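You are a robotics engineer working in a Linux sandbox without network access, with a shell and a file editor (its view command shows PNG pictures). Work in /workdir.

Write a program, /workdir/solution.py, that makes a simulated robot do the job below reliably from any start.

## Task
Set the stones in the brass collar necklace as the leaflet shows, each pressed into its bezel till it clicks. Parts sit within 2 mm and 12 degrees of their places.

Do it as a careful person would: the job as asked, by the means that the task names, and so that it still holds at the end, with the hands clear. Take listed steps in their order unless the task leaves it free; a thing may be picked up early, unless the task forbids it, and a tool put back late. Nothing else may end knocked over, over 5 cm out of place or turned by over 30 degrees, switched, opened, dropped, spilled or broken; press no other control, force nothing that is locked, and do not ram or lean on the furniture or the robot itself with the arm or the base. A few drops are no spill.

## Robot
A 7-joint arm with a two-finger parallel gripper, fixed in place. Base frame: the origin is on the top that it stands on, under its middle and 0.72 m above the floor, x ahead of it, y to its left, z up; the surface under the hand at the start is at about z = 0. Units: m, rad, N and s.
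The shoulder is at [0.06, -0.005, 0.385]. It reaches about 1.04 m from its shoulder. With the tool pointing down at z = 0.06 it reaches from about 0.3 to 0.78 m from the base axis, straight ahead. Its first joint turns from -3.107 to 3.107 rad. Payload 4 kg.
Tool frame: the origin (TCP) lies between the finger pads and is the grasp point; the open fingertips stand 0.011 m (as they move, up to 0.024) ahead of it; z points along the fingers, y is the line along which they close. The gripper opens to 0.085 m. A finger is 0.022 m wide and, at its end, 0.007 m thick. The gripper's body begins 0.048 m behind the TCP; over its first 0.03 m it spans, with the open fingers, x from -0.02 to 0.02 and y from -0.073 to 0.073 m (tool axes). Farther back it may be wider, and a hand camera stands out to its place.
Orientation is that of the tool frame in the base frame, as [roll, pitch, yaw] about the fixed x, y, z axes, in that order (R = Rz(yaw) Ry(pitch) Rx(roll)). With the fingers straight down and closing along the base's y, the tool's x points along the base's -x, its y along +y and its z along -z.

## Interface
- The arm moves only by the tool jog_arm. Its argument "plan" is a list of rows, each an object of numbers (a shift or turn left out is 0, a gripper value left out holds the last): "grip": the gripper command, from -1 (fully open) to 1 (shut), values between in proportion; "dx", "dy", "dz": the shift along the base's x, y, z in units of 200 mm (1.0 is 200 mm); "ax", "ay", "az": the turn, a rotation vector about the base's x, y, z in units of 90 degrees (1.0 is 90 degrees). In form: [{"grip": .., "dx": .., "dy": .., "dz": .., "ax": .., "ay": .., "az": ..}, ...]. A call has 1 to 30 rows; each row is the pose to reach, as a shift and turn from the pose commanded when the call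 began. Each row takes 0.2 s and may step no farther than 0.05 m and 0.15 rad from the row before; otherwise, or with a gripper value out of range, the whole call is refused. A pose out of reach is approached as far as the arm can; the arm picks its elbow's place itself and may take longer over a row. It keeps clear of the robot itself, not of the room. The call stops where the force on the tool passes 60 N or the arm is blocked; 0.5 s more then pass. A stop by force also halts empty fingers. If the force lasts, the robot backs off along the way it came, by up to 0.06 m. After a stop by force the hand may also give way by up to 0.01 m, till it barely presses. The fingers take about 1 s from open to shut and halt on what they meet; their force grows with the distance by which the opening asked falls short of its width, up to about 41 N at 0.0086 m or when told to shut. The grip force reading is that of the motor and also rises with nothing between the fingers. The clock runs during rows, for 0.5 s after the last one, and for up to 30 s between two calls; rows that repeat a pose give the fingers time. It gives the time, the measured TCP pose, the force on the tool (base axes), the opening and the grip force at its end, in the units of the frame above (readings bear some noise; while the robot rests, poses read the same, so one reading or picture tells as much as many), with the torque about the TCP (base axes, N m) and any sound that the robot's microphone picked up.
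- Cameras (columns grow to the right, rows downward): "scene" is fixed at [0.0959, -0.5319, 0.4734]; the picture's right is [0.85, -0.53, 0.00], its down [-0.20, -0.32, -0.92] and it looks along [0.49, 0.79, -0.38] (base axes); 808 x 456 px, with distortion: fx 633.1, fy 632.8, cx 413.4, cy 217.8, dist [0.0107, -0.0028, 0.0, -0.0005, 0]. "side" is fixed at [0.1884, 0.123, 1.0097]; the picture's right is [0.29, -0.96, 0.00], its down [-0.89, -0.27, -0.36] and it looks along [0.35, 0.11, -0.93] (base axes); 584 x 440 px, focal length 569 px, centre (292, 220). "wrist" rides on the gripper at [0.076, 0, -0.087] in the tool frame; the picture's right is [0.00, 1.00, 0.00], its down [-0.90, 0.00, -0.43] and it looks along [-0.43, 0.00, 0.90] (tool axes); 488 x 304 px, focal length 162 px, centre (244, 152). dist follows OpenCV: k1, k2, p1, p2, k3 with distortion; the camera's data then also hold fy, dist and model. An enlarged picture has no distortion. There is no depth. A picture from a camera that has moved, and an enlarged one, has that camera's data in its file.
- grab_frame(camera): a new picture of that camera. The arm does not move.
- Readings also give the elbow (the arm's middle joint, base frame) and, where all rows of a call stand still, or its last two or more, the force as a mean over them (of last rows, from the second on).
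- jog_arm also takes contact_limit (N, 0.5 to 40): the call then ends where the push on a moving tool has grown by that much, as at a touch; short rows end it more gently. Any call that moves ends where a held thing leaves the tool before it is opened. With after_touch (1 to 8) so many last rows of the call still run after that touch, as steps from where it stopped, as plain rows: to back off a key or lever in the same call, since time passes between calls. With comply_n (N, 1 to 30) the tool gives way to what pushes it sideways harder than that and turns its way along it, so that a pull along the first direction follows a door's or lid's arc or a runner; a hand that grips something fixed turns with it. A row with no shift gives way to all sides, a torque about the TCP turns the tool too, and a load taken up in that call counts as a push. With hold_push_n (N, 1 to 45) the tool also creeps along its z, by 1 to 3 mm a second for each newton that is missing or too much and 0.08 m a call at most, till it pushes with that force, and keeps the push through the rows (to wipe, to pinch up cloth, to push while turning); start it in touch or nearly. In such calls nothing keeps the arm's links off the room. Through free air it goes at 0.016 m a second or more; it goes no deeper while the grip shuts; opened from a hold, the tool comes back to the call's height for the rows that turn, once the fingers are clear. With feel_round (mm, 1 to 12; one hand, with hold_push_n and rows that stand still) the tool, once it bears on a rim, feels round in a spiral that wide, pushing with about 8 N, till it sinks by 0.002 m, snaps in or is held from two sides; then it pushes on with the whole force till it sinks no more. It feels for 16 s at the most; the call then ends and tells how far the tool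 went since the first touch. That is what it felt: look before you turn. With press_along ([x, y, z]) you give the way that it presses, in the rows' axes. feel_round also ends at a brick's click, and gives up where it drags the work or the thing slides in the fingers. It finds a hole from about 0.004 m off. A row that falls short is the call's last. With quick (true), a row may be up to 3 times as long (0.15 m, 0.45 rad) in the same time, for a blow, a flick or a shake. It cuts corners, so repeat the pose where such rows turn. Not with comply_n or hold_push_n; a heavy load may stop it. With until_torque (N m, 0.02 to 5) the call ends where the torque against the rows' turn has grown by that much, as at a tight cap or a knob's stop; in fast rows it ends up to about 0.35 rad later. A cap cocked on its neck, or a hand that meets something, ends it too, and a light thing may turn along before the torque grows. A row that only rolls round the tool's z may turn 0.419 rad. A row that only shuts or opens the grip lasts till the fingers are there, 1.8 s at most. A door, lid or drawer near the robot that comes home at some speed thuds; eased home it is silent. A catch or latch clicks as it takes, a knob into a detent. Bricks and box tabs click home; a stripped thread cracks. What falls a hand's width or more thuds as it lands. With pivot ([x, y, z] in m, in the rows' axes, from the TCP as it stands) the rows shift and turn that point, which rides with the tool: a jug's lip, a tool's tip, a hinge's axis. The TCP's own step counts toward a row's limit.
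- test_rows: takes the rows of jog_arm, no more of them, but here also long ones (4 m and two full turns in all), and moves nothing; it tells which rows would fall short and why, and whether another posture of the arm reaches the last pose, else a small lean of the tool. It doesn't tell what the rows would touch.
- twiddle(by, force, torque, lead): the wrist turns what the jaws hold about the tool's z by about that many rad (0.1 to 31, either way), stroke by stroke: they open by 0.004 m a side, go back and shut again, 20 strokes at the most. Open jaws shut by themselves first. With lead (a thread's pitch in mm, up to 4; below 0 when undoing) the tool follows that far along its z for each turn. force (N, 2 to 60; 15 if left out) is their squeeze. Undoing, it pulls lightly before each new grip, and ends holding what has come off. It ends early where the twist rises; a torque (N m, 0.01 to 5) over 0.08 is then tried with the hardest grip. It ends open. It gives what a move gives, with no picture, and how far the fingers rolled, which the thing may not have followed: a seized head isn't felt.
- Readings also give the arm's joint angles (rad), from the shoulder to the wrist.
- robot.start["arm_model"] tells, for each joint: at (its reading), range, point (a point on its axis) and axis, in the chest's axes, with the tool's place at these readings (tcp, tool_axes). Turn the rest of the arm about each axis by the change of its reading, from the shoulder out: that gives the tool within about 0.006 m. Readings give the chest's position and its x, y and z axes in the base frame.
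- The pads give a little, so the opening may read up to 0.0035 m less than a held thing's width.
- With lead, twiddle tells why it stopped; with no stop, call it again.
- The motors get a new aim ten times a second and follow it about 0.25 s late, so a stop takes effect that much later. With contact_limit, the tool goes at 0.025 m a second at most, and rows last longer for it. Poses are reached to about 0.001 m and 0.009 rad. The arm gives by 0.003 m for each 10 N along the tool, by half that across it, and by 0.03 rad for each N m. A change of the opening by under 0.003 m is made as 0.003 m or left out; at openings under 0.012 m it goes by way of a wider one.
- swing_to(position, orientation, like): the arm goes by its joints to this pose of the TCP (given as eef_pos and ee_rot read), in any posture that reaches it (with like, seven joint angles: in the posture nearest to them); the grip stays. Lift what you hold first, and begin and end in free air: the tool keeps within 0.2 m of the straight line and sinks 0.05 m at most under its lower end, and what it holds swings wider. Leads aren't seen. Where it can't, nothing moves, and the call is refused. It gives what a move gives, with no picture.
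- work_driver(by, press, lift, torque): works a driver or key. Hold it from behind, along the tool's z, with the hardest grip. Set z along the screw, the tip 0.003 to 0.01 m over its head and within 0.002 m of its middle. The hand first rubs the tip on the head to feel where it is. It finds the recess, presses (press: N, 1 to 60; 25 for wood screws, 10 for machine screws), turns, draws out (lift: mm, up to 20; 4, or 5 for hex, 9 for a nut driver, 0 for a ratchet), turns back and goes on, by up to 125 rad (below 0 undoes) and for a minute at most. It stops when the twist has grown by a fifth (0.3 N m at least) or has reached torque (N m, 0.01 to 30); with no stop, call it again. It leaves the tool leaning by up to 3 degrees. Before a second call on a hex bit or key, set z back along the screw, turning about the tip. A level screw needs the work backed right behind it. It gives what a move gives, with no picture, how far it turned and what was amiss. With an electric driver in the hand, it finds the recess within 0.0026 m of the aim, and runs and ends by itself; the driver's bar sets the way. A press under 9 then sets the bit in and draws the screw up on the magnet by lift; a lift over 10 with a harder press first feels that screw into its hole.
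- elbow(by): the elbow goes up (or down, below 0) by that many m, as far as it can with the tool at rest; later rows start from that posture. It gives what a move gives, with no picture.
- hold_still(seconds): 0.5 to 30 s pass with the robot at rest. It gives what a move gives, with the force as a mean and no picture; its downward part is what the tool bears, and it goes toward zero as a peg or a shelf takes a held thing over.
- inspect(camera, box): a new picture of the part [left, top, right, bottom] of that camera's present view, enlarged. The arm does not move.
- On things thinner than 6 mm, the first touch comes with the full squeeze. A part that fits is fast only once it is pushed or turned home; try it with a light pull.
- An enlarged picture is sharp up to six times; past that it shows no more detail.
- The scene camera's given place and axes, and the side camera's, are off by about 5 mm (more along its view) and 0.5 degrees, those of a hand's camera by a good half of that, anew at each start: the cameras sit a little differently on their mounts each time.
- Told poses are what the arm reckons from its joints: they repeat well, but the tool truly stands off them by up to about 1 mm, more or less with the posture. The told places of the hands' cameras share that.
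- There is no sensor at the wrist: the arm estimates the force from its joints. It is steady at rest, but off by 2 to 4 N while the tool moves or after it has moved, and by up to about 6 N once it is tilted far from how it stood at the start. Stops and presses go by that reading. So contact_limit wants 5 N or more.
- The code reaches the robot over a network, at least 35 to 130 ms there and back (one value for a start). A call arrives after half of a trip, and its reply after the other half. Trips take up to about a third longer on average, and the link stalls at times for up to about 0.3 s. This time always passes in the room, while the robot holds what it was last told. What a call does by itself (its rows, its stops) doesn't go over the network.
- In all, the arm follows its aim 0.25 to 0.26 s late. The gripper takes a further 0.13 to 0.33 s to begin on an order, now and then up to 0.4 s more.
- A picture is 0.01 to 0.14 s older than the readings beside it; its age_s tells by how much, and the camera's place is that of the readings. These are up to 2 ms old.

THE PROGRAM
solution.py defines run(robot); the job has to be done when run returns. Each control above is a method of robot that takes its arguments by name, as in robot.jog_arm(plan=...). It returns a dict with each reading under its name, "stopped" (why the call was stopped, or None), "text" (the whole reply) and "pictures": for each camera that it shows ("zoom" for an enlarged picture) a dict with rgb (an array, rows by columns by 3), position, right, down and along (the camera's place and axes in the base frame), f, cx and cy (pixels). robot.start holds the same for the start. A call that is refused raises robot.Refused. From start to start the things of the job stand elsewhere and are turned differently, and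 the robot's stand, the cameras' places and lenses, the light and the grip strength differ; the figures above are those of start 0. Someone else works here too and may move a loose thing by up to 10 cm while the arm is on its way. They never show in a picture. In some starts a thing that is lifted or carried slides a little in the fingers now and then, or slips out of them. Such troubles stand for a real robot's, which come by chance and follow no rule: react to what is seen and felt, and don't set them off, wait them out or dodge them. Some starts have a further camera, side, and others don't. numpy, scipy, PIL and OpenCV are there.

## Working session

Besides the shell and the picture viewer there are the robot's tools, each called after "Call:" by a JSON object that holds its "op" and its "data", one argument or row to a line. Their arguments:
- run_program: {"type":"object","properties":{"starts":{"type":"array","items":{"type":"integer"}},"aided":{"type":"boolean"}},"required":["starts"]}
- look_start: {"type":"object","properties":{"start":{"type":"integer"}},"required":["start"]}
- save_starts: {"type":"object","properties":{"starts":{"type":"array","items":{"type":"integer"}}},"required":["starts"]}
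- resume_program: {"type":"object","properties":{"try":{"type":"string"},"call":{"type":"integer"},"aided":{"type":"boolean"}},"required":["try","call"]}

Start 0 reads:
clock: 0.0
eef_pos: [0.5039, -0.203, 0.3617]
ee_rot: [-3.142, -0.002, 3.141]
force: [0.0, 0.0, 0.0]
wrist_torque: [0.0, 0.0, 0.0]
gripper_width: 0.0852
grasp_force: 0.1
joint angles: [-0.056, 0.497, 0.606, 1.417, -0.284, 1.314, -2.464]
elbow: [0.2638, -0.0179, 0.753]
chest position: [-0.0, 0.0002, 0.3848]
chest axes: [[1.0, -0.0002, 0.0], [0.0002, 1.0, 0.0], [0.0, 0.0, 1.0]]
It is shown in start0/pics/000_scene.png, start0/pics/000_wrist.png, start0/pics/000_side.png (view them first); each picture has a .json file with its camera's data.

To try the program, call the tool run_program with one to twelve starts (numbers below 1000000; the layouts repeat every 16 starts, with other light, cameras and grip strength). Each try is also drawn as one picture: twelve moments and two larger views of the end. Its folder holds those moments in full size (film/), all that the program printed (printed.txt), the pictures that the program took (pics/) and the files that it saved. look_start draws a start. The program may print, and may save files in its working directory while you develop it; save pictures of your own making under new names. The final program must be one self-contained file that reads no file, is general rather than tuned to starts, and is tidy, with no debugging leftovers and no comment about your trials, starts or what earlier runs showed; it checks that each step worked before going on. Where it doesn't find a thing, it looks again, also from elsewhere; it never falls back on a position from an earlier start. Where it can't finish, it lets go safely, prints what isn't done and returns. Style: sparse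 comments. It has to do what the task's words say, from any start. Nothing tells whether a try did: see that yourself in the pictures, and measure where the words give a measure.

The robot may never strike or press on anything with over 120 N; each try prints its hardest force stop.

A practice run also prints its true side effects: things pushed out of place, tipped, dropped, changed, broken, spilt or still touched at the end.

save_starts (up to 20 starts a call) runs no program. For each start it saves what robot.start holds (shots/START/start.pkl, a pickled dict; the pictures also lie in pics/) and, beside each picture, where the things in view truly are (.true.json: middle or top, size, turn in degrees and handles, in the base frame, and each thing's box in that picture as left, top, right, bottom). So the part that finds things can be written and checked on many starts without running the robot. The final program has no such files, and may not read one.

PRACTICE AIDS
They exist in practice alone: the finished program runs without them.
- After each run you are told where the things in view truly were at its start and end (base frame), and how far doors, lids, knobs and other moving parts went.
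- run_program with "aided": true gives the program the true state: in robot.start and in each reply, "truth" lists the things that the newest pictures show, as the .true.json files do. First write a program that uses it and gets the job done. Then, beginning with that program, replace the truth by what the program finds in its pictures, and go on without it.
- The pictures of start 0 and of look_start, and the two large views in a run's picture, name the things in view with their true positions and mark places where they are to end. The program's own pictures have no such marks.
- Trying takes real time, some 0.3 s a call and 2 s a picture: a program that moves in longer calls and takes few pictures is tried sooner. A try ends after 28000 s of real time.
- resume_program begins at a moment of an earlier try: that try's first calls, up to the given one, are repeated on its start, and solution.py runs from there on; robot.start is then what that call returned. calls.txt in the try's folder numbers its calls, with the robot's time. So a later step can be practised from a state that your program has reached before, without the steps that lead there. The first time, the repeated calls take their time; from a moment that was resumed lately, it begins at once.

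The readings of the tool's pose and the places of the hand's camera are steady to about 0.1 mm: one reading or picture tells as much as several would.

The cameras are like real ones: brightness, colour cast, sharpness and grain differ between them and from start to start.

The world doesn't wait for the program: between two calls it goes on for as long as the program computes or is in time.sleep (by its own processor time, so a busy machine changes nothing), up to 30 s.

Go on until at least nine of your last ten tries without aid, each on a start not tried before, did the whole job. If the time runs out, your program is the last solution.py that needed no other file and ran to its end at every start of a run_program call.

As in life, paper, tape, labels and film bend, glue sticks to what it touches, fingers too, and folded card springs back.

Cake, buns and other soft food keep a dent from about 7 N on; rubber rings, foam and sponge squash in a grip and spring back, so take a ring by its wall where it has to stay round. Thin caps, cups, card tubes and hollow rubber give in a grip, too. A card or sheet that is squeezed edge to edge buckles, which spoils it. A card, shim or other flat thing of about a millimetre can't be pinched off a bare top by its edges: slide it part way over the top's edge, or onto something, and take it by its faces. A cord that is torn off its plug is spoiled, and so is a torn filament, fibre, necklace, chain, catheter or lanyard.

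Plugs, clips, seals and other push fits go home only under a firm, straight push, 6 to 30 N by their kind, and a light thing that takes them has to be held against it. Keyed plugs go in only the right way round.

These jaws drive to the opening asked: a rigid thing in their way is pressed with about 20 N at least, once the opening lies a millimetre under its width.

```bash
cd /workdir; ls -laR . | head -50; cat start0/pics/*.json
```

```text
.:
total 16
drwxr-xr-x  4 agent agent 4096 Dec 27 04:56 .
drwxr-xr-x 22 root  root  4096 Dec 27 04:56 ..
drwxr-xr-x  2 agent agent 4096 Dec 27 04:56 pics
drwxr-xr-x  3 agent agent 4096 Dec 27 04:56 start0

./pics:
total 8
drwxr-xr-x 2 agent agent 4096 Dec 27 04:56 .
drwxr-xr-x 4 agent agent 4096 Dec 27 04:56 ..

./start0:
total 12
drwxr-xr-x 3 agent agent 4096 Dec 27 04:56 .
drwxr-xr-x 4 agent agent 4096 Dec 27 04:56 ..
drwxr-xr-x 2 agent agent 4096 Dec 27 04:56 pics

./start0/pics:
total 1224
drwxr-xr-x 2 agent agent   4096 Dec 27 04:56 .
drwxr-xr-x 3 agent agent   4096 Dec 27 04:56 ..
-rw-r--r-- 1 agent agent    274 Jan  1  1970 000_scene.json
-rw-r--r-- 1 agent agent 512633 Jan  1  1970 000_scene.png
-rw-r--r-- 1 agent agent    194 Jan  1  1970 000_side.json
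-rw-r--r-- 1 agent agent 455668 Jan  1  1970 000_side.png
-rw-r--r-- 1 agent agent    195 Jan  1  1970 000_wrist.json
-rw-r--r-- 1 agent agent 257455 Jan  1  1970 000_wrist.png
{"position": [0.0959, -0.5319, 0.4734], "right": [0.8502, -0.5265, 0.0], "down": [-0.2007, -0.3241, -0.9245], "along": [0.4867, 0.786, -0.3812], "f": 633.1, "cx": 413.4, "cy": 217.8, "fy": 632.8, "dist": [0.0107, -0.0028, 0.0, -0.0005, 0], "model": "radial", "age_s": 0.079}{"position": [0.1884, 0.123, 1.0097], "right": [0.2934, -0.956, 0.0], "down": [-0.8912, -0.2735, -0.362], "along": [0.346, 0.1062, -0.9322], "f": 569.0, "cx": 292.0, "cy": 220.0, "age_s": 0.093}{"position": [0.4277, -0.2036, 0.4495], "right": [0.0001, 1.0, -0.0001], "down": [0.9034, -0.0, 0.4287], "along": [0.4287, -0.0002, -0.9034], "f": 162.5, "cx": 244.0, "cy": 152.0, "age_s": 0.046}
```

View /workdir/start0/pics/000_scene.png

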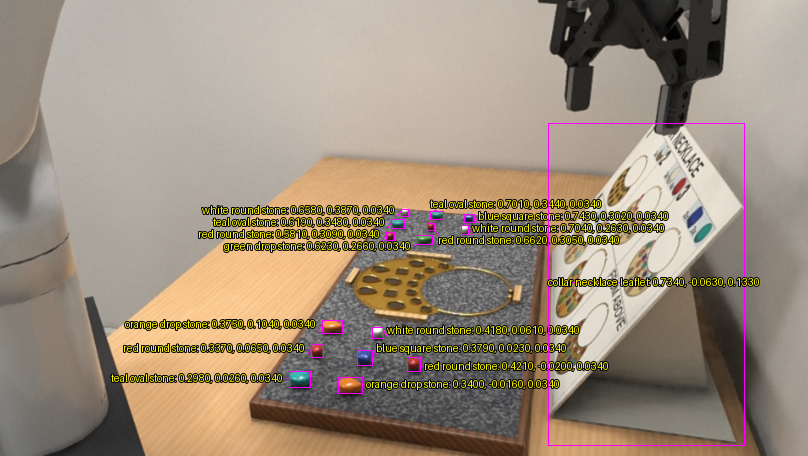

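View /workdir/start0/pics/000_wrist.png

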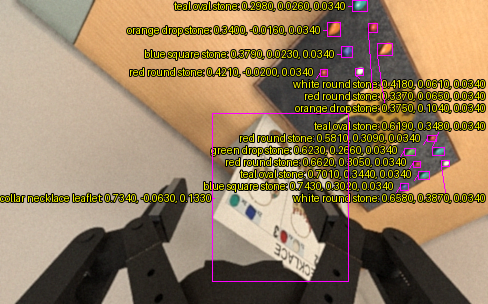

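View /workdir/start0/pics/000_side.png

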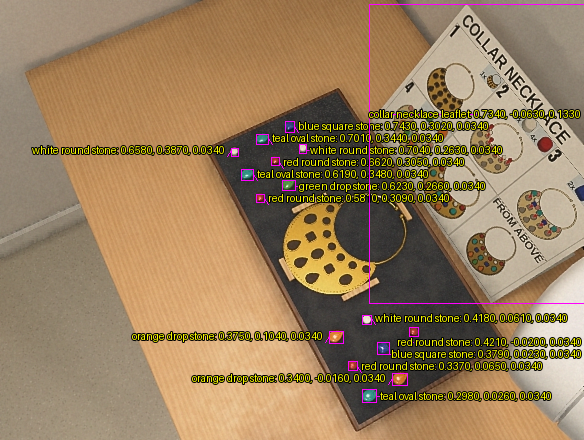

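Call:
{"op": "save_starts", "data": {
  "starts": [0,1,2,3,4,5,6,7,8,9,10,11,12,13,14,15]
}}

```text
shots/0: start.pkl, pics/000_scene.true.json, pics/000_wrist.true.json, pics/000_side.true.json
shots/1: start.pkl, pics/000_scene.true.json, pics/000_wrist.true.json, pics/000_side.true.json
shots/2: start.pkl, pics/000_scene.true.json, pics/000_wrist.true.json, pics/000_side.true.json
shots/3: start.pkl, pics/000_scene.true.json, pics/000_wrist.true.json, pics/000_side.true.json
shots/4: start.pkl, pics/000_scene.true.json, pics/000_wrist.true.json, pics/000_side.true.json
shots/5: start.pkl, pics/000_scene.true.json, pics/000_wrist.true.json, pics/000_side.true.json
shots/6: start.pkl, pics/000_scene.true.json, pics/000_wrist.true.json, pics/000_side.true.json
shots/7: start.pkl, pics/000_scene.true.json, pics/000_wrist.true.json, pics/000_side.true.json
shots/8: start.pkl, pics/000_scene.true.json, pics/000_wrist.true.json, pics/000_side.true.json
shots/9: start.pkl, pics/000_scene.true.json, pics/000_wrist.true.json, pics/000_side.true.json
shots/10: start.pkl, pics/000_scene.true.json, pics/000_wrist.true.json, pics/000_side.true.json
shots/11: start.pkl, pics/000_scene.true.json, pics/000_wrist.true.json, pics/000_side.true.json
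shots/12: start.pkl, pics/000_scene.true.json, pics/000_wrist.true.json, pics/000_side.true.json
shots/13: start.pkl, pics/000_scene.true.json, pics/000_wrist.true.json, pics/000_side.true.json
shots/14: start.pkl, pics/000_scene.true.json, pics/000_wrist.true.json, pics/000_side.true.json
shots/15: start.pkl, pics/000_scene.true.json, pics/000_wrist.true.json, pics/000_side.true.json
```

```bash
cd /workdir; nproc; free -g; python3 -V; python3 -c "import cv2, numpy, scipy; print(cv2.__version__, numpy.__version__, scipy.__version__)"; pip list 2>/dev/null
```

```text
2
               total        used        free      shared  buff/cache   available
Mem:               3           0           3           0           0           3
Swap:              0           0           0
Python 3.13.15
4.12.0 2.3.5 1.16.1
```

```bash
cd /workdir; ls -R shots/0 shots/1; cat shots/0/pics/000_side.true.json; echo; python3 -c "
import pickle
d=pickle.load(open('shots/0/start.pkl','rb'))
for k,v in d.items():
    if k!='pictures': print(k,':',v)
for k,v in d['pictures'].items(): print(k,{a:(b if a!='rgb' else b.shape) for a,b in v.items()})
"
```

```text
shots/0:
pics
start.pkl

shots/0/pics:
000_scene.json
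000_scene.png
000_scene.true.json
000_side.json
000_side.png
000_side.true.json
000_wrist.json
000_wrist.png
000_wrist.true.json

shots/1:
pics
start.pkl

shots/1/pics:
000_scene.json
000_scene.png
000_scene.true.json
000_side.json
000_side.png
000_side.true.json
000_wrist.json
000_wrist.png
000_wrist.true.json
{"time_s": 0.0, "things": [{"name": "red round stone", "centre": [0.581, 0.309, 0.034], "size": [0.014, 0.014, 0.012], "yaw": -135.0, "tilt": 0, "foot_top_z": [0.028, 0.04], "box": [256, 194, 264, 202]}, {"name": "white round stone", "centre": [0.418, 0.061, 0.034], "size": [0.014, 0.014, 0.012], "yaw": -135.0, "tilt": 0, "foot_top_z": [0.028, 0.04], "box": [362, 315, 371, 324]}, {"name": "red round stone", "centre": [0.337, 0.065, 0.034], "size": [0.014, 0.014, 0.012], "yaw": -135.0, "tilt": 0, "foot_top_z": [0.028, 0.04], "box": [348, 361, 357, 370]}, {"name": "white round stone", "centre": [0.704, 0.263, 0.034], "size": [0.014, 0.014, 0.012], "yaw": -135.0, "tilt": 0, "foot_top_z": [0.028, 0.04], "box": [299, 144, 306, 153]}, {"name": "red round stone", "centre": [0.662, 0.305, 0.034], "size": [0.014, 0.014, 0.012], "yaw": -135.0, "tilt": 0, "foot_top_z": [0.028, 0.04], "box": [271, 157, 279, 165]}, {"name": "white round stone", "centre": [0.658, 0.387, 0.034], "size": [0.014, 0.014, 0.012], "yaw": -135.0, "tilt": 0, "foot_top_z": [0.028, 0.04], "box": [231, 148, 238, 156]}, {"name": "red round stone", "centre": [0.421, -0.02, 0.034], "size": [0.014, 0.014, 0.012], "yaw": -135.0, "tilt": 0, "foot_top_z": [0.028, 0.04], "box": [409, 327, 418, 336]}, {"name": "teal oval stone", "centre": [0.298, 0.026, 0.034], "size": [0.018, 0.024, 0.012], "yaw": -135.0, "tilt": 0, "foot_top_z": [0.028, 0.04], "box": [362, 389, 376, 402]}, {"name": "blue square stone", "centre":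 [0.379, 0.023, 0.034], "size": [0.016, 0.016, 0.012], "yaw": -135.0, "tilt": 0, "foot_top_z": [0.028, 0.04], "box": [377, 342, 389, 354]}, {"name": "teal oval stone", "centre": [0.619, 0.348, 0.034], "size": [0.018, 0.024, 0.012], "yaw": -135.0, "tilt": 0, "foot_top_z": [0.028, 0.04], "box": [241, 169, 253, 180]}, {"name": "blue square stone", "centre": [0.743, 0.302, 0.034], "size": [0.016, 0.016, 0.012], "yaw": -135.0, "tilt": 0, "foot_top_z": [0.028, 0.04], "box": [285, 121, 294, 132]}, {"name": "teal oval stone", "centre": [0.701, 0.344, 0.034], "size": [0.018, 0.024, 0.012], "yaw": -135.0, "tilt": 0, "foot_top_z": [0.028, 0.04], "box": [256, 134, 268, 144]}, {"name": "orange drop stone", "centre": [0.375, 0.104, 0.034], "size": [0.018, 0.026, 0.012], "yaw": -135.0, "tilt": 0, "foot_top_z": [0.028, 0.04], "box": [329, 331, 343, 343]}, {"name": "green drop stone", "centre": [0.623, 0.266, 0.034], "size": [0.018, 0.026, 0.012], "yaw": -135.0, "tilt": 0, "foot_top_z": [0.028, 0.04], "box": [282, 180, 295, 190]}, {"name": "orange drop stone", "centre": [0.34, -0.016, 0.034], "size": [0.018, 0.026, 0.012], "yaw": -135.0, "tilt": 0, "foot_top_z": [0.028, 0.04], "box": [392, 373, 407, 385]}, {"name": "collar necklace leaflet", "centre": [0.734, -0.063, 0.133], "size": [0.42, 0.193, 0.265], "yaw": -134.0, "tilt": 0, "foot_top_z": [0.0, 0.265], "box": [369, 4, 584, 303]}]}
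stopped : None
text : clock: 0.0
eef_pos: [0.5039, -0.203, 0.3617]
ee_rot: [-3.142, -0.002, 3.141]
force: [0.0, 0.0, 0.0]
wrist_torque: [0.0, 0.0, 0.0]
gripper_width: 0.0852
grasp_force: 0.1
joint angles: [-0.056, 0.497, 0.606, 1.417, -0.284, 1.314, -2.464]
elbow: [0.2638, -0.0179, 0.753]
chest position: [-0.0, 0.0002, 0.3848]
chest axes: [[1.0, -0.0002, 0.0], [0.0002, 1.0, 0.0], [0.0, 0.0, 1.0]]
clock : 0.0
eef_pos : [0.5039, -0.203, 0.3617]
ee_rot : [-3.142, -0.002, 3.141]
force : [0.0, 0.0, 0.0]
wrist_torque : [0.0, 0.0, 0.0]
gripper_width : 0.0852
grasp_force : 0.1
joint angles : [-0.056, 0.497, 0.606, 1.417, -0.284, 1.314, -2.464]
elbow : [0.2638, -0.0179, 0.753]
chest position : [-0.0, 0.0002, 0.3848]
chest axes : [[1.0, -0.0002, 0.0], [0.0002, 1.0, 0.0], [0.0, 0.0, 1.0]]
arm_model : {'at': [-0.05533, 0.49829, 0.60633, 1.41738, -0.28431, 1.31458, -2.46458], 'range': [[-3.05433, 3.05433], [-2.19911, 2.19911], [-3.05433, 3.05433], [0.03491, 2.53073], [-3.05433, 3.05433], [-2.04204, 2.04204], [-3.05433, 3.05433]], 'point': [[0.06, 0.0, -0.1283], [0.0597, -0.0054, 0.0], [0.1597, -0.0173, 0.1848], [0.2636, -0.0178, 0.3679], [0.4242, -0.139, 0.3133], [0.5042, -0.203, 0.2864], [0.5042, -0.203, 0.1189]], 'axis': [[0.0, 0.0, 1.0], [0.0552, 0.9985, 0.0], [-0.4771, 0.0264, -0.8784], [0.5452, 0.7928, -0.2723], [-0.7541, 0.6057, 0.2538], [0.626, 0.7798, -0.001], [0.001, 0.0005, 1.0]], 'slides': [False, False, False, False, False, False, False], 'tcp': [0.504, -0.203, -0.0231], 'tool_axes': [[-1.0, -0.0006, 0.001], [-0.0006, 1.0, -0.0005], [-0.001, -0.0005, -1.0]]}
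scene {'position': array([ 0.0959, -0.5319,  0.4734]), 'right': array([ 0.8502, -0.5265,  0.    ]), 'down': array([-0.2007, -0.3241, -0.9245]), 'along': array([ 0.4867,  0.786 , -0.3812]), 'f': 633.1, 'cx': 413.4, 'cy': 217.8, 'fy': 632.8, 'dist': array([ 0.0107, -0.0028,  0.    , -0.0005,  0.    ]), 'model': 'radial', 'age_s': 0.079, 'rgb': (456, 808, 3)}
wrist {'position': array([ 0.4277, -0.2036,  0.4495]), 'right': array([ 1.e-04,  1.e+00, -1.e-04]), 'down': array([ 0.9034, -0.    ,  0.4287]), 'along': array([ 4.287e-01, -2.000e-04, -9.034e-01]), 'f': 162.5, 'cx': 244.0, 'cy': 152.0, 'age_s': 0.046, 'rgb': (304, 488, 3)}
side {'position': array([0.1884, 0.123 , 1.0097]), 'right': array([ 0.2934, -0.956 ,  0.    ]), 'down': array([-0.8912, -0.2735, -0.362 ]), 'along': array([ 0.346 ,  0.1062, -0.9322]), 'f': 569.0, 'cx': 292.0, 'cy': 220.0, 'age_s': 0.093, 'rgb': (440, 584, 3)}
```

```bash
cd /workdir; mkdir -p tmp; cat > tmp/mont.py <<'E'
import cv2, numpy as np, pickle
for cam in ['scene','side','wrist']:
    ims=[]
    for s in range(16):
        d=pickle.load(open(f'shots/{s}/start.pkl','rb'))
        p=d['pictures'].get(cam)
        print(s,cam,p['rgb'].shape, np.round(p['position'],3), p['f'], d['eef_pos']) if p else print(s,cam,None)
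        im=cv2.resize(p['rgb'][...,::-1],(480,300),interpolation=cv2.INTER_AREA) if p else np.zeros((300,480,3),np.uint8)
        cv2.putText(im,str(s),(5,25),0,0.8,(0,0,255),2)
        ims.append(im)
    cv2.imwrite(f'tmp/m_{cam}.png',np.vstack([np.hstack(ims[i*4:i*4+4]) for i in range(4)]))
E
python3 tmp/mont.py
```

```text
0 scene (456, 808, 3) [ 0.096 -0.532  0.473] 633.1 [0.5039, -0.203, 0.3617]
1 scene (456, 808, 3) [0.597 0.718 0.748] 633.1 [0.4752, 0.1723, 0.3411]
2 scene (456, 808, 3) [0.486 1.038 0.403] 633.1 [0.422, 0.1099, 0.3564]
3 scene (456, 808, 3) [ 0.285 -0.359  0.446] 592.9 [0.4071, 0.3605, 0.3271]
4 scene (456, 808, 3) [0.52  0.857 0.636] 607.9 [0.5401, 0.0621, 0.3611]
5 scene (456, 808, 3) [-0.104 -0.376  0.383] 614.3 [0.4559, 0.1833, 0.2764]
6 scene (456, 808, 3) [-0.166 -0.258  0.602] 633.1 [0.438, 0.0754, 0.3662]
7 scene (456, 808, 3) [0.48  0.944 0.585] 633.1 [0.5379, 0.0699, 0.3256]
8 scene (456, 808, 3) [ 0.388 -0.319  0.495] 592.3 [0.2048, 0.4115, 0.3247]
9 scene (456, 808, 3) [ 0.134 -0.527  0.352] 633.1 [0.5006, -0.1301, 0.3547]
10 scene (456, 808, 3) [0.54  0.899 0.581] 630.4 [0.4519, -0.0537, 0.3517]
11 scene (456, 808, 3) [ 0.331 -0.484  0.633] 599.4 [0.5126, 0.1878, 0.286]
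12 scene (456, 808, 3) [0.544 0.815 0.68 ] 573.8 [0.5433, -0.0153, 0.2945]
13 scene (456, 808, 3) [0.513 0.821 0.712] 609.5 [0.3509, 0.3084, 0.3656]
14 scene (456, 808, 3) [ 0.112 -0.503  0.495] 633.1 [0.5199, -0.1587, 0.3632]
15 scene (456, 808, 3) [0.452 0.976 0.474] 633.1 [0.3328, 0.4293, 0.3304]
0 side (440, 584, 3) [0.188 0.123 1.01 ] 569.0 [0.5039, -0.203, 0.3617]
1 side (440, 584, 3) [0.996 0.237 0.776] 540.1 [0.4752, 0.1723, 0.3411]
2 side (440, 584, 3) [ 0.19  -0.454  0.358] 593.3 [0.422, 0.1099, 0.3564]
3 side (440, 584, 3) [0.004 0.304 0.977] 514.3 [0.4071, 0.3605, 0.3271]
4 side (440, 584, 3) [ 0.204 -0.399  0.636] 540.3 [0.5401, 0.0621, 0.3611]
5 side (440, 584, 3) [0.327 0.4   0.983] 438.5 [0.4559, 0.1833, 0.2764]
6 side (440, 584, 3) [0.175 0.204 0.967] 545.3 [0.438, 0.0754, 0.3662]
7 side (440, 584, 3) [ 0.155 -0.416  0.585] 552.8 [0.5379, 0.0699, 0.3256]
8 side (440, 584, 3) [-0.114  0.421  0.953] 499.8 [0.2048, 0.4115, 0.3247]
9 side (440, 584, 3) [0.32  0.426 0.999] 502.3 [0.5006, -0.1301, 0.3547]
10 side (440, 584, 3) [ 0.172 -0.434  0.581] 572.1 [0.4519, -0.0537, 0.3517]
11 side (440, 584, 3) [0.326 0.426 1.342] 604.4 [0.5126, 0.1878, 0.286]
12 side (440, 584, 3) [ 0.062 -0.324  0.68 ] 604.4 [0.5433, -0.0153, 0.2945]
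13 side (440, 584, 3) [ 0.243 -0.332  0.759] 515.0 [0.3509, 0.3084, 0.3656]
14 side (440, 584, 3) [0.341 0.324 1.038] 564.1 [0.5199, -0.1587, 0.3632]
15 side (440, 584, 3) [1.05  0.305 0.719] 517.5 [0.3328, 0.4293, 0.3304]
0 wrist (304, 488, 3) [ 0.428 -0.204  0.45 ] 162.5 [0.5039, -0.203, 0.3617]
1 wrist (304, 488, 3) [0.399 0.173 0.429] 162.5 [0.4752, 0.1723, 0.3411]
2 wrist (304, 488, 3) [0.346 0.11  0.444] 162.5 [0.422, 0.1099, 0.3564]
3 wrist (304, 488, 3) [0.33  0.361 0.415] 162.5 [0.4071, 0.3605, 0.3271]
4 wrist (304, 488, 3) [0.463 0.063 0.448] 162.5 [0.5401, 0.0621, 0.3611]
5 wrist (304, 488, 3) [0.379 0.184 0.364] 162.5 [0.4559, 0.1833, 0.2764]
6 wrist (304, 488, 3) [0.362 0.076 0.454] 162.5 [0.438, 0.0754, 0.3662]
7 wrist (304, 488, 3) [0.462 0.07  0.413] 162.5 [0.5379, 0.0699, 0.3256]
8 wrist (304, 488, 3) [0.128 0.412 0.412] 162.5 [0.2048, 0.4115, 0.3247]
9 wrist (304, 488, 3) [ 0.425 -0.13   0.443] 162.5 [0.5006, -0.1301, 0.3547]
10 wrist (304, 488, 3) [ 0.375 -0.053  0.439] 162.5 [0.4519, -0.0537, 0.3517]
11 wrist (304, 488, 3) [0.437 0.188 0.374] 162.5 [0.5126, 0.1878, 0.286]
12 wrist (304, 488, 3) [ 0.468 -0.016  0.382] 162.5 [0.5433, -0.0153, 0.2945]
13 wrist (304, 488, 3) [0.275 0.309 0.453] 162.5 [0.3509, 0.3084, 0.3656]
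14 wrist (304, 488, 3) [ 0.443 -0.159  0.451] 162.5 [0.5199, -0.1587, 0.3632]
15 wrist (304, 488, 3) [0.256 0.43  0.418] 162.5 [0.3328, 0.4293, 0.3304]
```

View /workdir/tmp/m_scene.png

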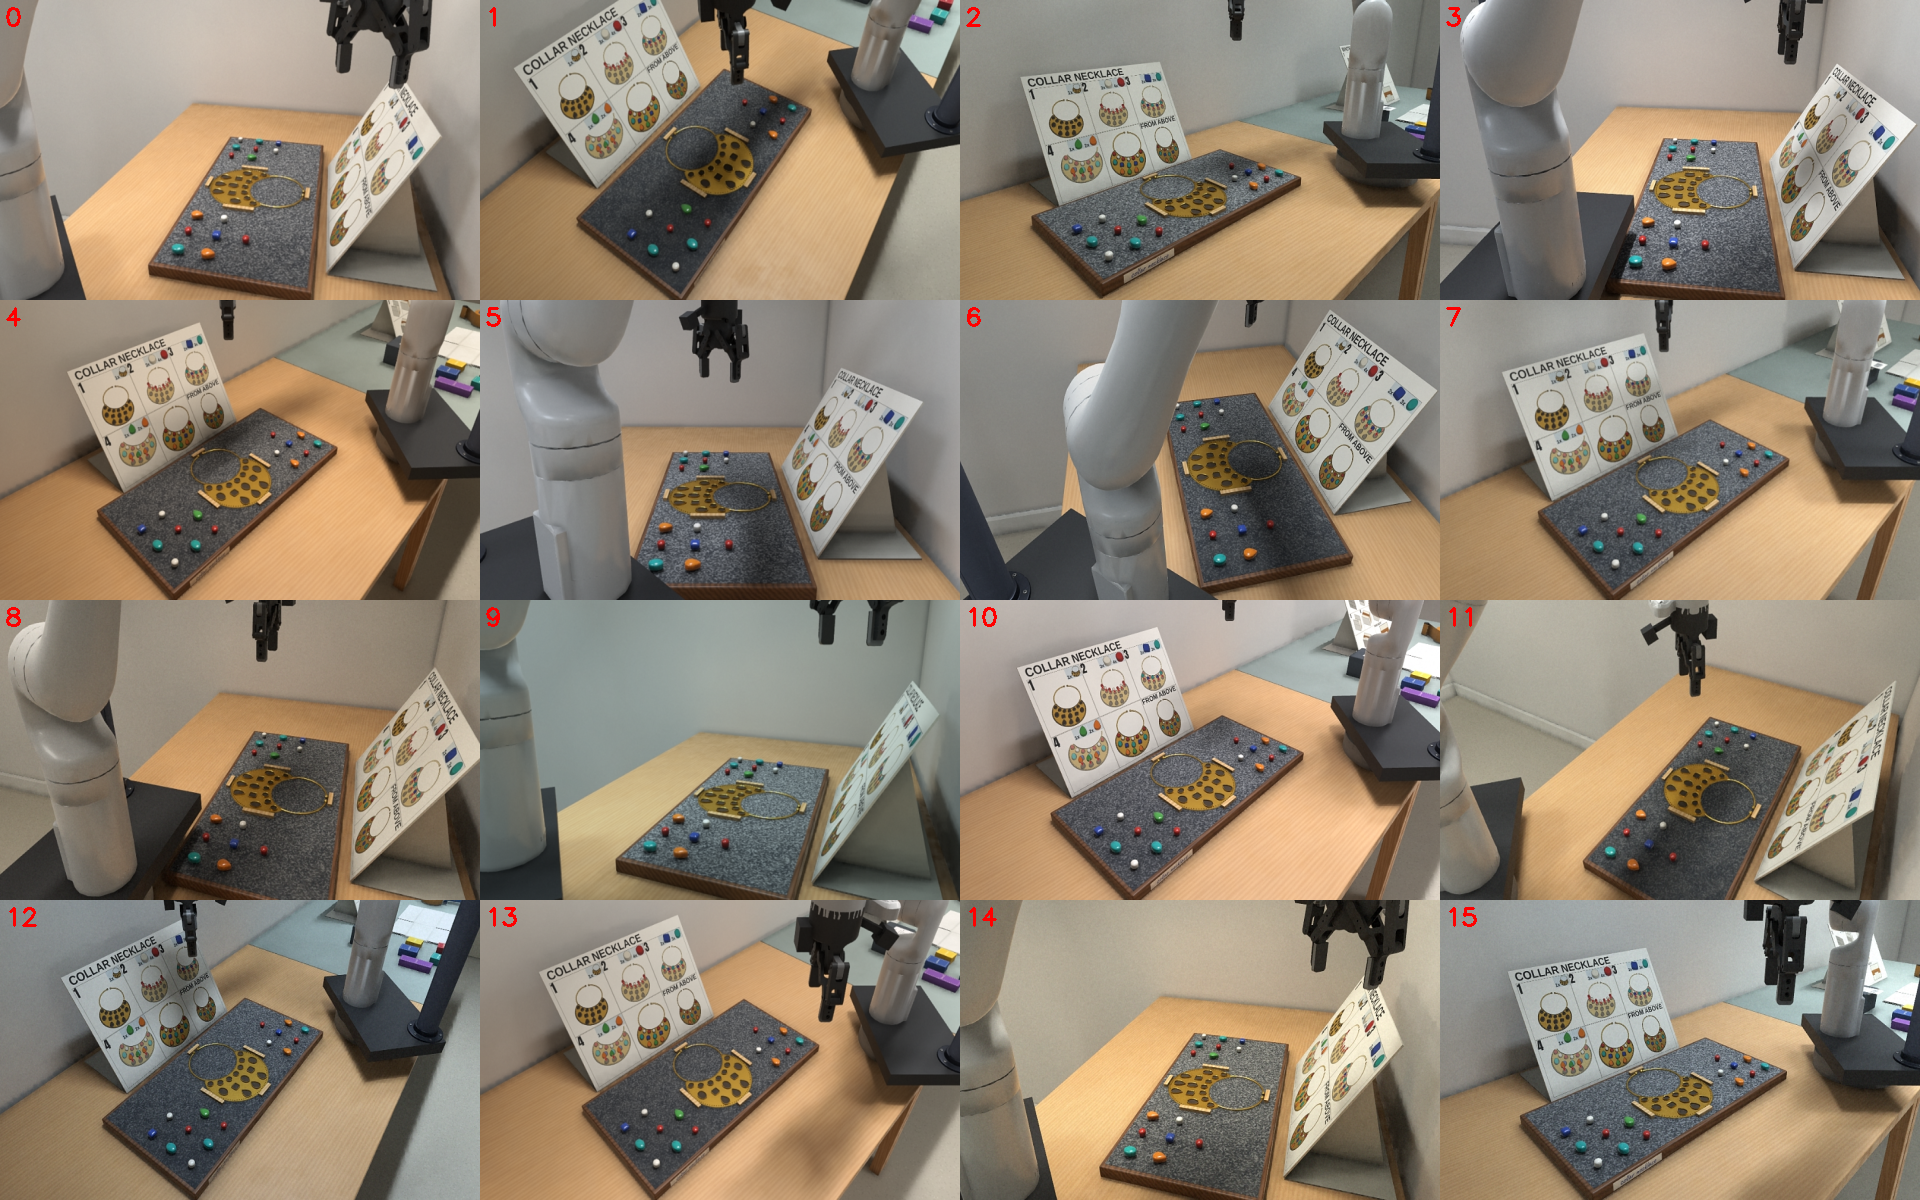

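View /workdir/tmp/m_side.png

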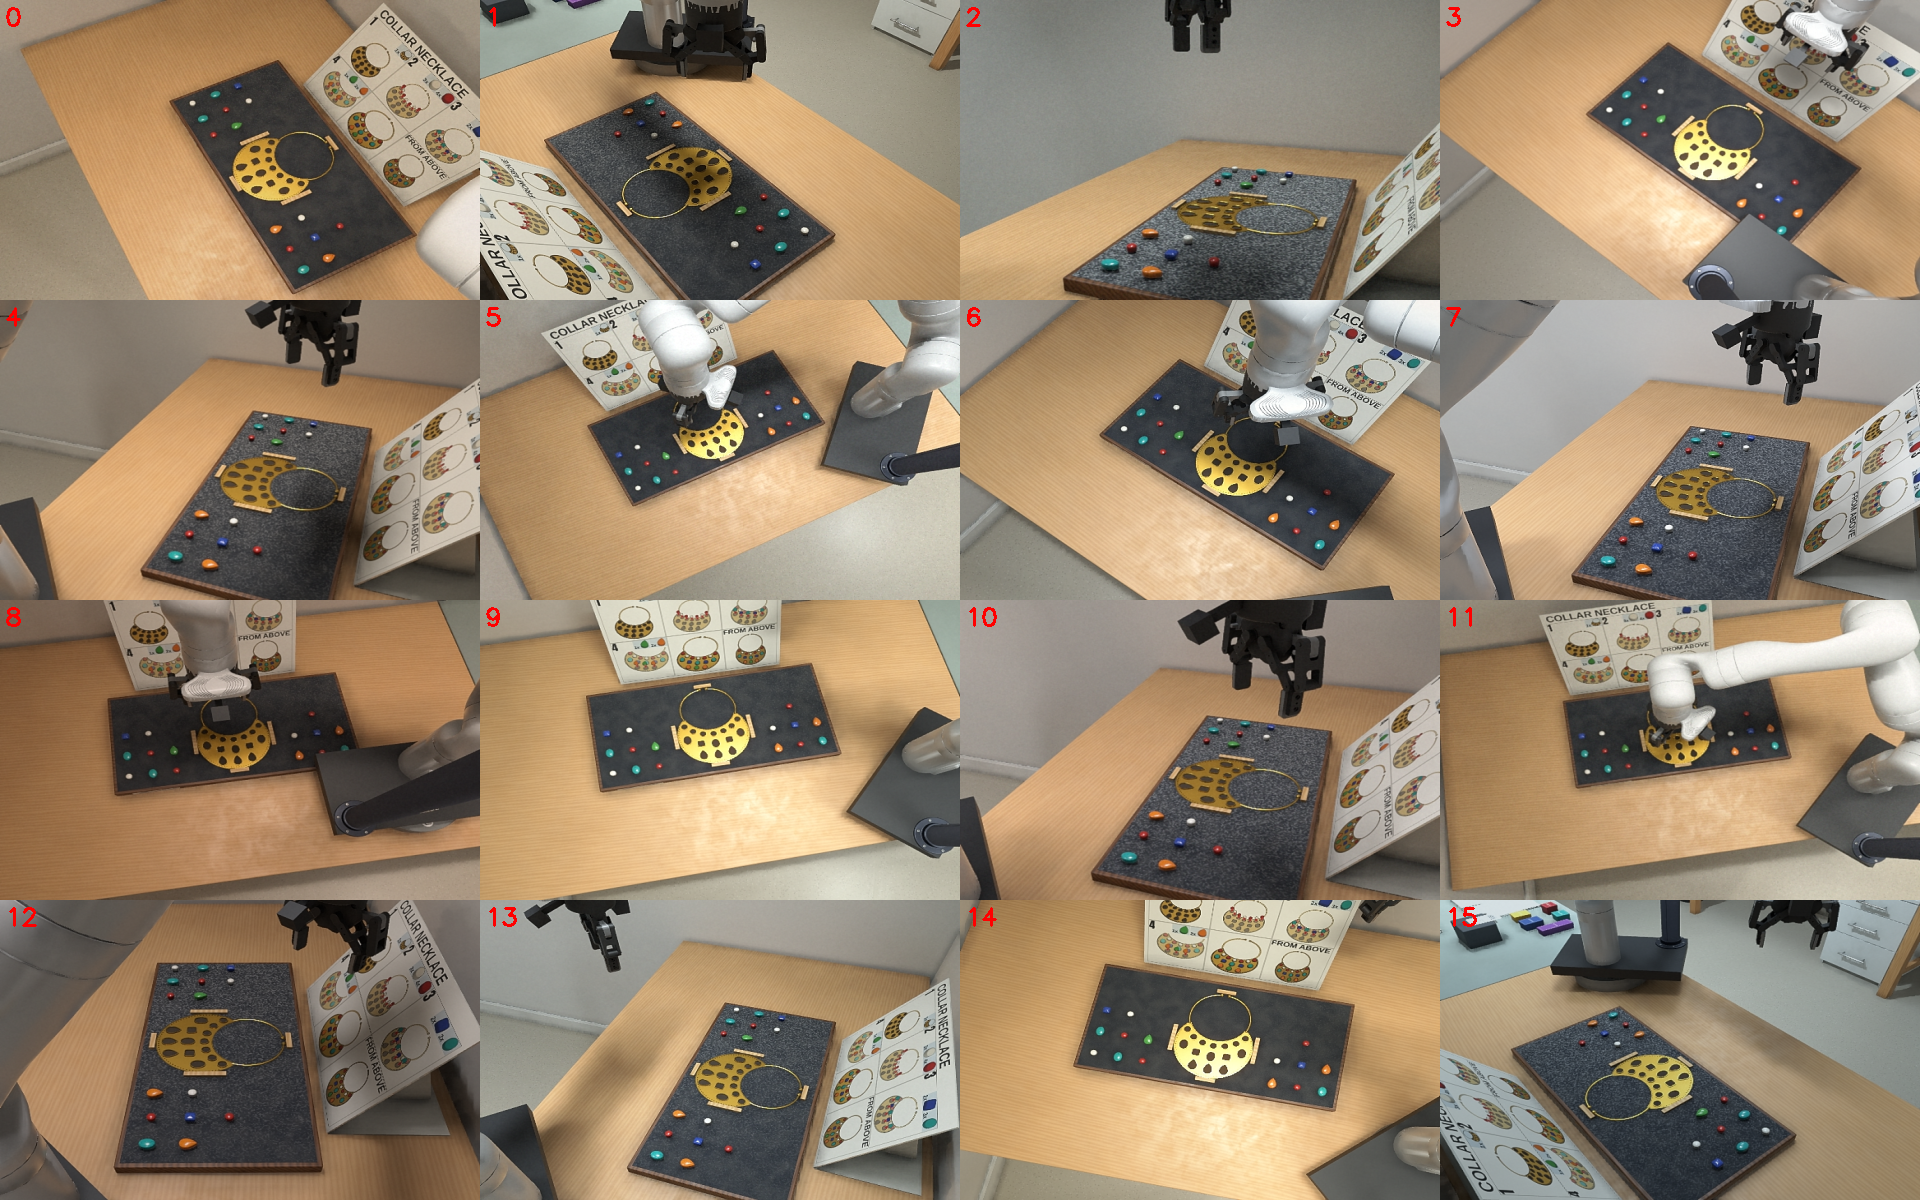

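View /workdir/tmp/m_wrist.png

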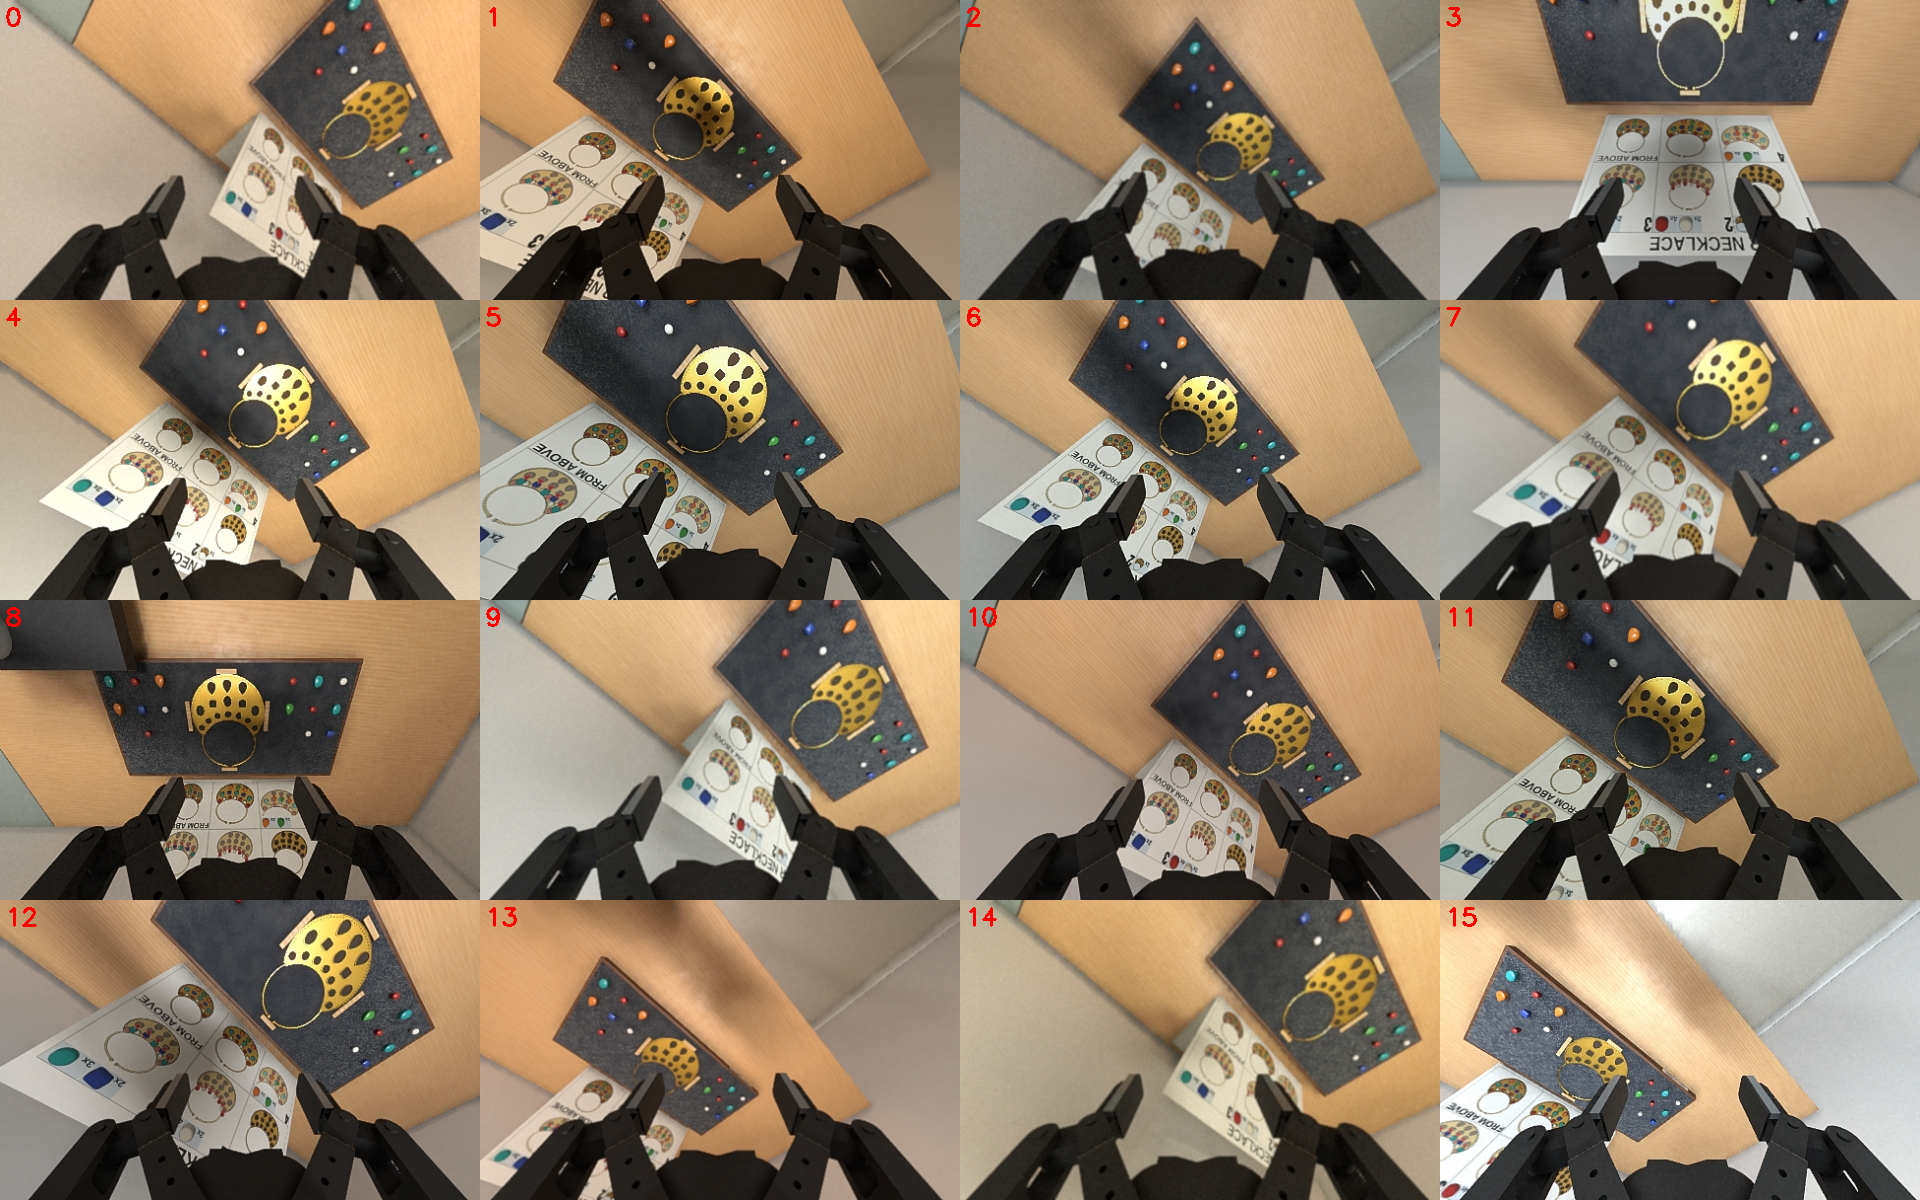

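```bash
cd /workdir; cat > tmp/tr.py <<'E'
import json, numpy as np, glob
for s in range(16):
    th={}
    for f in glob.glob(f'shots/{s}/pics/*.true.json'):
        for t in json.load(open(f))['things']:
            th[(t['name'],tuple(t['centre']))]=t
    L=[t for t in th.values() if 'leaflet' in t['name']][0]
    st=[t for t in th.values() if 'stone' in t['name']]
    ot=[t['name'] for t in th.values() if 'stone' not in t['name'] and 'leaflet' not in t['name']]
    g=[t for t in st if 'green' in t['name']][0]
    a=np.radians(g['yaw']); R=np.array([[np.cos(a),np.sin(a)],[-np.sin(a),np.cos(a)]])
    print(s,'leaf',L['centre'],L['yaw'],np.round(R@(np.array(L['centre'][:2])-g['centre'][:2]),3),'n',len(st),'yaws',sorted(set(t['yaw'] for t in st)),'z',set(t['centre'][2] for t in st),ot)
    r=[np.hypot(*t['centre'][:2]) for t in st]; print('    r',round(min(r),3),round(max(r),3), 'base in tray frame', np.round(R@(-np.array(g['centre'][:2])),3))
    if s<3:
        for t in sorted(st,key=lambda t:t['name']): print('     ',t['name'],np.round(R@(np.array(t['centre'][:2])-g['centre'][:2]),4))
E
python3 tmp/tr.py
cat > solution.py <<'E'
import numpy as np
from PIL import Image
def run(robot):
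    print(robot.start.get('truth'))
    r=robot.inspect(camera='scene',box=[90,100,440,340]); print(r['text'], {k:(v if k!='rgb' else v.shape) for k,v in r['pictures']['zoom'].items()})
    for b in ([100,110,230,230],[190,100,320,220],[270,100,400,220],[130,210,260,330],[220,190,350,310],[290,170,420,290],[290,240,490,360]):
        r=robot.inspect(camera='scene',box=b); print(r['text'], {k:(v if k!='rgb' else v.shape) for k,v in r['pictures']['zoom'].items()})
E
```

```text
0 leaf [0.734, -0.063, 0.133] -134.0 [0.154 0.311] n 15 yaws [-135.0] z {0.034} []
    r 0.299 0.802 base in tray frame [ 0.629 -0.252]
      blue square stone [ 0.3444 -0.0007]
      blue square stone [-0.1103  0.0594]
      green drop stone [0. 0.]
      orange drop stone [ 0.2899 -0.0608]
      orange drop stone [ 0.3995 -0.0007]
      red round stone [-0.0007 -0.0601]
      red round stone [ 0.3444 -0.0601]
      red round stone [-0.0552  0.    ]
      red round stone [0.3451 0.0594]
      teal oval stone [ 0.3995 -0.0601]
      teal oval stone [-0.0552 -0.0608]
      teal oval stone [-0.1103  0.    ]
      white round stone [ 0.2899 -0.    ]
      white round stone [-0.0552  0.0594]
      white round stone [-0.1103 -0.0608]Traceback (most recent call last):
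  File "/workdir/tmp/tr.py", line 7, in <module>
    L=[t for t in th.values() if 'leaflet' in t['name']][0]
      ~~~~~~~~~~~~~~~~~~~~~~~~~~~~~~~~~~~~~~~~~~~~~~~~~~^^^
IndexError: list index out of range
```

Call:
{"op": "run_program", "data": {
  "starts": [10],
  "aided": true
}}

```text
start 10: the program ran to its end; ended at 1 s after 8 calls; force stops 0; side effects: none; picture: runs/002_start10/film.png
truly, at the start (base frame, m): red round stone middle [0.581, 0.309, 0.034], turned -135.0 degrees; white round stone middle [0.418, 0.061, 0.034], turned -135.0 degrees; red round stone middle [0.337, 0.065, 0.034], turned -135.0 degrees; white round stone middle [0.704, 0.263, 0.034], turned -135.0 degrees; red round stone middle [0.662, 0.305, 0.034], turned -135.0 degrees; white round stone middle [0.658, 0.387, 0.034], turned -135.0 degrees; red round stone middle [0.421, -0.02, 0.034], turned -135.0 degrees; teal oval stone middle [0.298, 0.026, 0.034], turned -135.0 degrees; blue square stone middle [0.379, 0.023, 0.034], turned -135.0 degrees; teal oval stone middle [0.619, 0.348, 0.034], turned -135.0 degrees; blue square stone middle [0.743, 0.302, 0.034], turned -135.0 degrees; teal oval stone middle [0.701, 0.344, 0.034], turned -135.0 degrees; orange drop stone middle [0.375, 0.104, 0.034], turned -135.0 degrees; green drop stone middle [0.623, 0.266, 0.034], turned -135.0 degrees; orange drop stone middle [0.34, -0.016, 0.034], turned -135.0 degrees; brass collar middle [0.551, 0.133, 0.027], turned -135.0 degrees
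truly, at the end (base frame, m): red round stone middle [0.581, 0.309, 0.034], turned -135.0 degrees; white round stone middle [0.418, 0.061, 0.034], turned -135.0 degrees; red round stone middle [0.337, 0.065, 0.034], turned -135.0 degrees; white round stone middle [0.704, 0.263, 0.034], turned -135.0 degrees; red round stone middle [0.662, 0.305, 0.034], turned -135.0 degrees; white round stone middle [0.658, 0.387, 0.034], turned -135.0 degrees; red round stone middle [0.421, -0.02, 0.034], turned -135.0 degrees; teal oval stone middle [0.298, 0.026, 0.034], turned -135.0 degrees; blue square stone middle [0.379, 0.023, 0.034], turned -135.0 degrees; teal oval stone middle [0.619, 0.348, 0.034], turned -135.0 degrees; blue square stone middle [0.743, 0.302, 0.034], turned -135.0 degrees; teal oval stone middle [0.701, 0.344, 0.034], turned -135.0 degrees; orange drop stone middle [0.375, 0.104, 0.034], turned -135.0 degrees; green drop stone middle [0.623, 0.266, 0.034], turned -135.0 degrees; orange drop stone middle [0.34, -0.016, 0.034], turned -135.0 degrees; brass collar middle [0.551, 0.133, 0.027], turned -135.0 degrees
75, 0.234, 0.008], 'yaw': -135.0, 'tilt': 0, 'foot_top_z': [0.023, 0.031]}]
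1.90 times; it has an f, cx and cy of its own {'position': array([0.5395, 0.8991, 0.5811]), 'right': array([-0.9993,  0.0365,  0.    ]), 'down': array([ 0.0189,  0.5186, -0.8548]), 'along': array([-0.0312, -0.8542, -0.519 ]), 'f': 1196.1, 'cx': 684.5, 'cy': 223.4, 'age_s': 0.027, 'rgb': (455, 808, 3)}
3.80 times; it has an f, cx and cy of its own {'position': array([0.5395, 0.8991, 0.5811]), 'right': array([-0.9993,  0.0365,  0.    ]), 'down': array([ 0.0189,  0.5186, -0.8548]), 'along': array([-0.0312, -0.8542, -0.519 ]), 'f': 2395.5, 'cx': 1345.3, 'cy': 409.0, 'age_s': 0.03, 'rgb': (455, 808, 3)}
3.80 times; it has an f, cx and cy of its own {'position': array([0.5395, 0.8991, 0.5811]), 'right': array([-0.9993,  0.0365,  0.    ]), 'down': array([ 0.0189,  0.5186, -0.8548]), 'along': array([-0.0312, -0.8542, -0.519 ]), 'f': 2393.9, 'cx': 1004.5, 'cy': 446.9, 'age_s': 0.024, 'rgb': (455, 808, 3)}
3.79 times; it has an f, cx and cy of its own {'position': array([0.5395, 0.8991, 0.5811]), 'right': array([-0.9993,  0.0365,  0.    ]), 'down': array([ 0.0189,  0.5186, -0.8548]), 'along': array([-0.0312, -0.8542, -0.519 ]), 'f': 2392.2, 'cx': 701.2, 'cy': 446.9, 'age_s': 0.027, 'rgb': (455, 808, 3)}
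3.80 times; it has an f, cx and cy of its own {'position': array([0.5395, 0.8991, 0.5811]), 'right': array([-0.9993,  0.0365,  0.    ]), 'down': array([ 0.0189,  0.5186, -0.8548]), 'along': array([-0.0312, -0.8542, -0.519 ]), 'f': 2393.9, 'cx': 1231.4, 'cy': 29.4, 'age_s': 0.053, 'rgb': (455, 808, 3)}
3.79 times; it has an f, cx and cy of its own {'position': array([0.5395, 0.8991, 0.5811]), 'right': array([-0.9993,  0.0365,  0.    ]), 'down': array([ 0.0189,  0.5186, -0.8548]), 'along': array([-0.0312, -0.8542, -0.519 ]), 'f': 2392.2, 'cx': 890.5, 'cy': 105.2, 'age_s': 0.023, 'rgb': (455, 808, 3)}
3.79 times; it has an f, cx and cy of its own {'position': array([0.5395, 0.8991, 0.5811]), 'right': array([-0.9993,  0.0365,  0.    ]), 'down': array([ 0.0189,  0.5186, -0.8548]), 'along': array([-0.0312, -0.8542, -0.519 ]), 'f': 2390.5, 'cx': 625.1, 'cy': 181.3, 'age_s': 0.027, 'rgb': (455, 808, 3)}
3.79 times; it has an f, cx and cy of its own {'position': array([0.5395, 0.8991, 0.5811]), 'right': array([-0.9993,  0.0365,  0.    ]), 'down': array([ 0.0189,  0.5186, -0.8548]), 'along': array([-0.0312, -0.8542, -0.519 ]), 'f': 2392.2, 'cx': 492.4, 'cy': -84.3, 'age_s': 0.03, 'rgb': (455, 808, 3)}
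```

Call:
{"op": "look_start", "data": {
  "start": 9
}}

```text
clock: 0.0
eef_pos: [0.5006, -0.1301, 0.3547]
ee_rot: [-3.141, -0.002, 3.141]
force: [0.0, 0.0, 0.0]
wrist_torque: [0.0, 0.0, 0.0]
gripper_width: 0.0852
grasp_force: 0.0
joint angles: [0.281, 0.496, 0.888, 1.543, -0.393, 1.293, -2.484]
elbow: [0.2579, 0.049, 0.7529]
chest position: [-0.0, -0.0001, 0.3847]
chest axes: [[1.0, -0.0002, 0.0], [0.0002, 1.0, 0.0], [0.0, 0.0, 1.0]]
pictures: runs/003_start9/pics/000_scene.png, runs/003_start9/pics/000_wrist.png, runs/003_start9/pics/000_side.png
```

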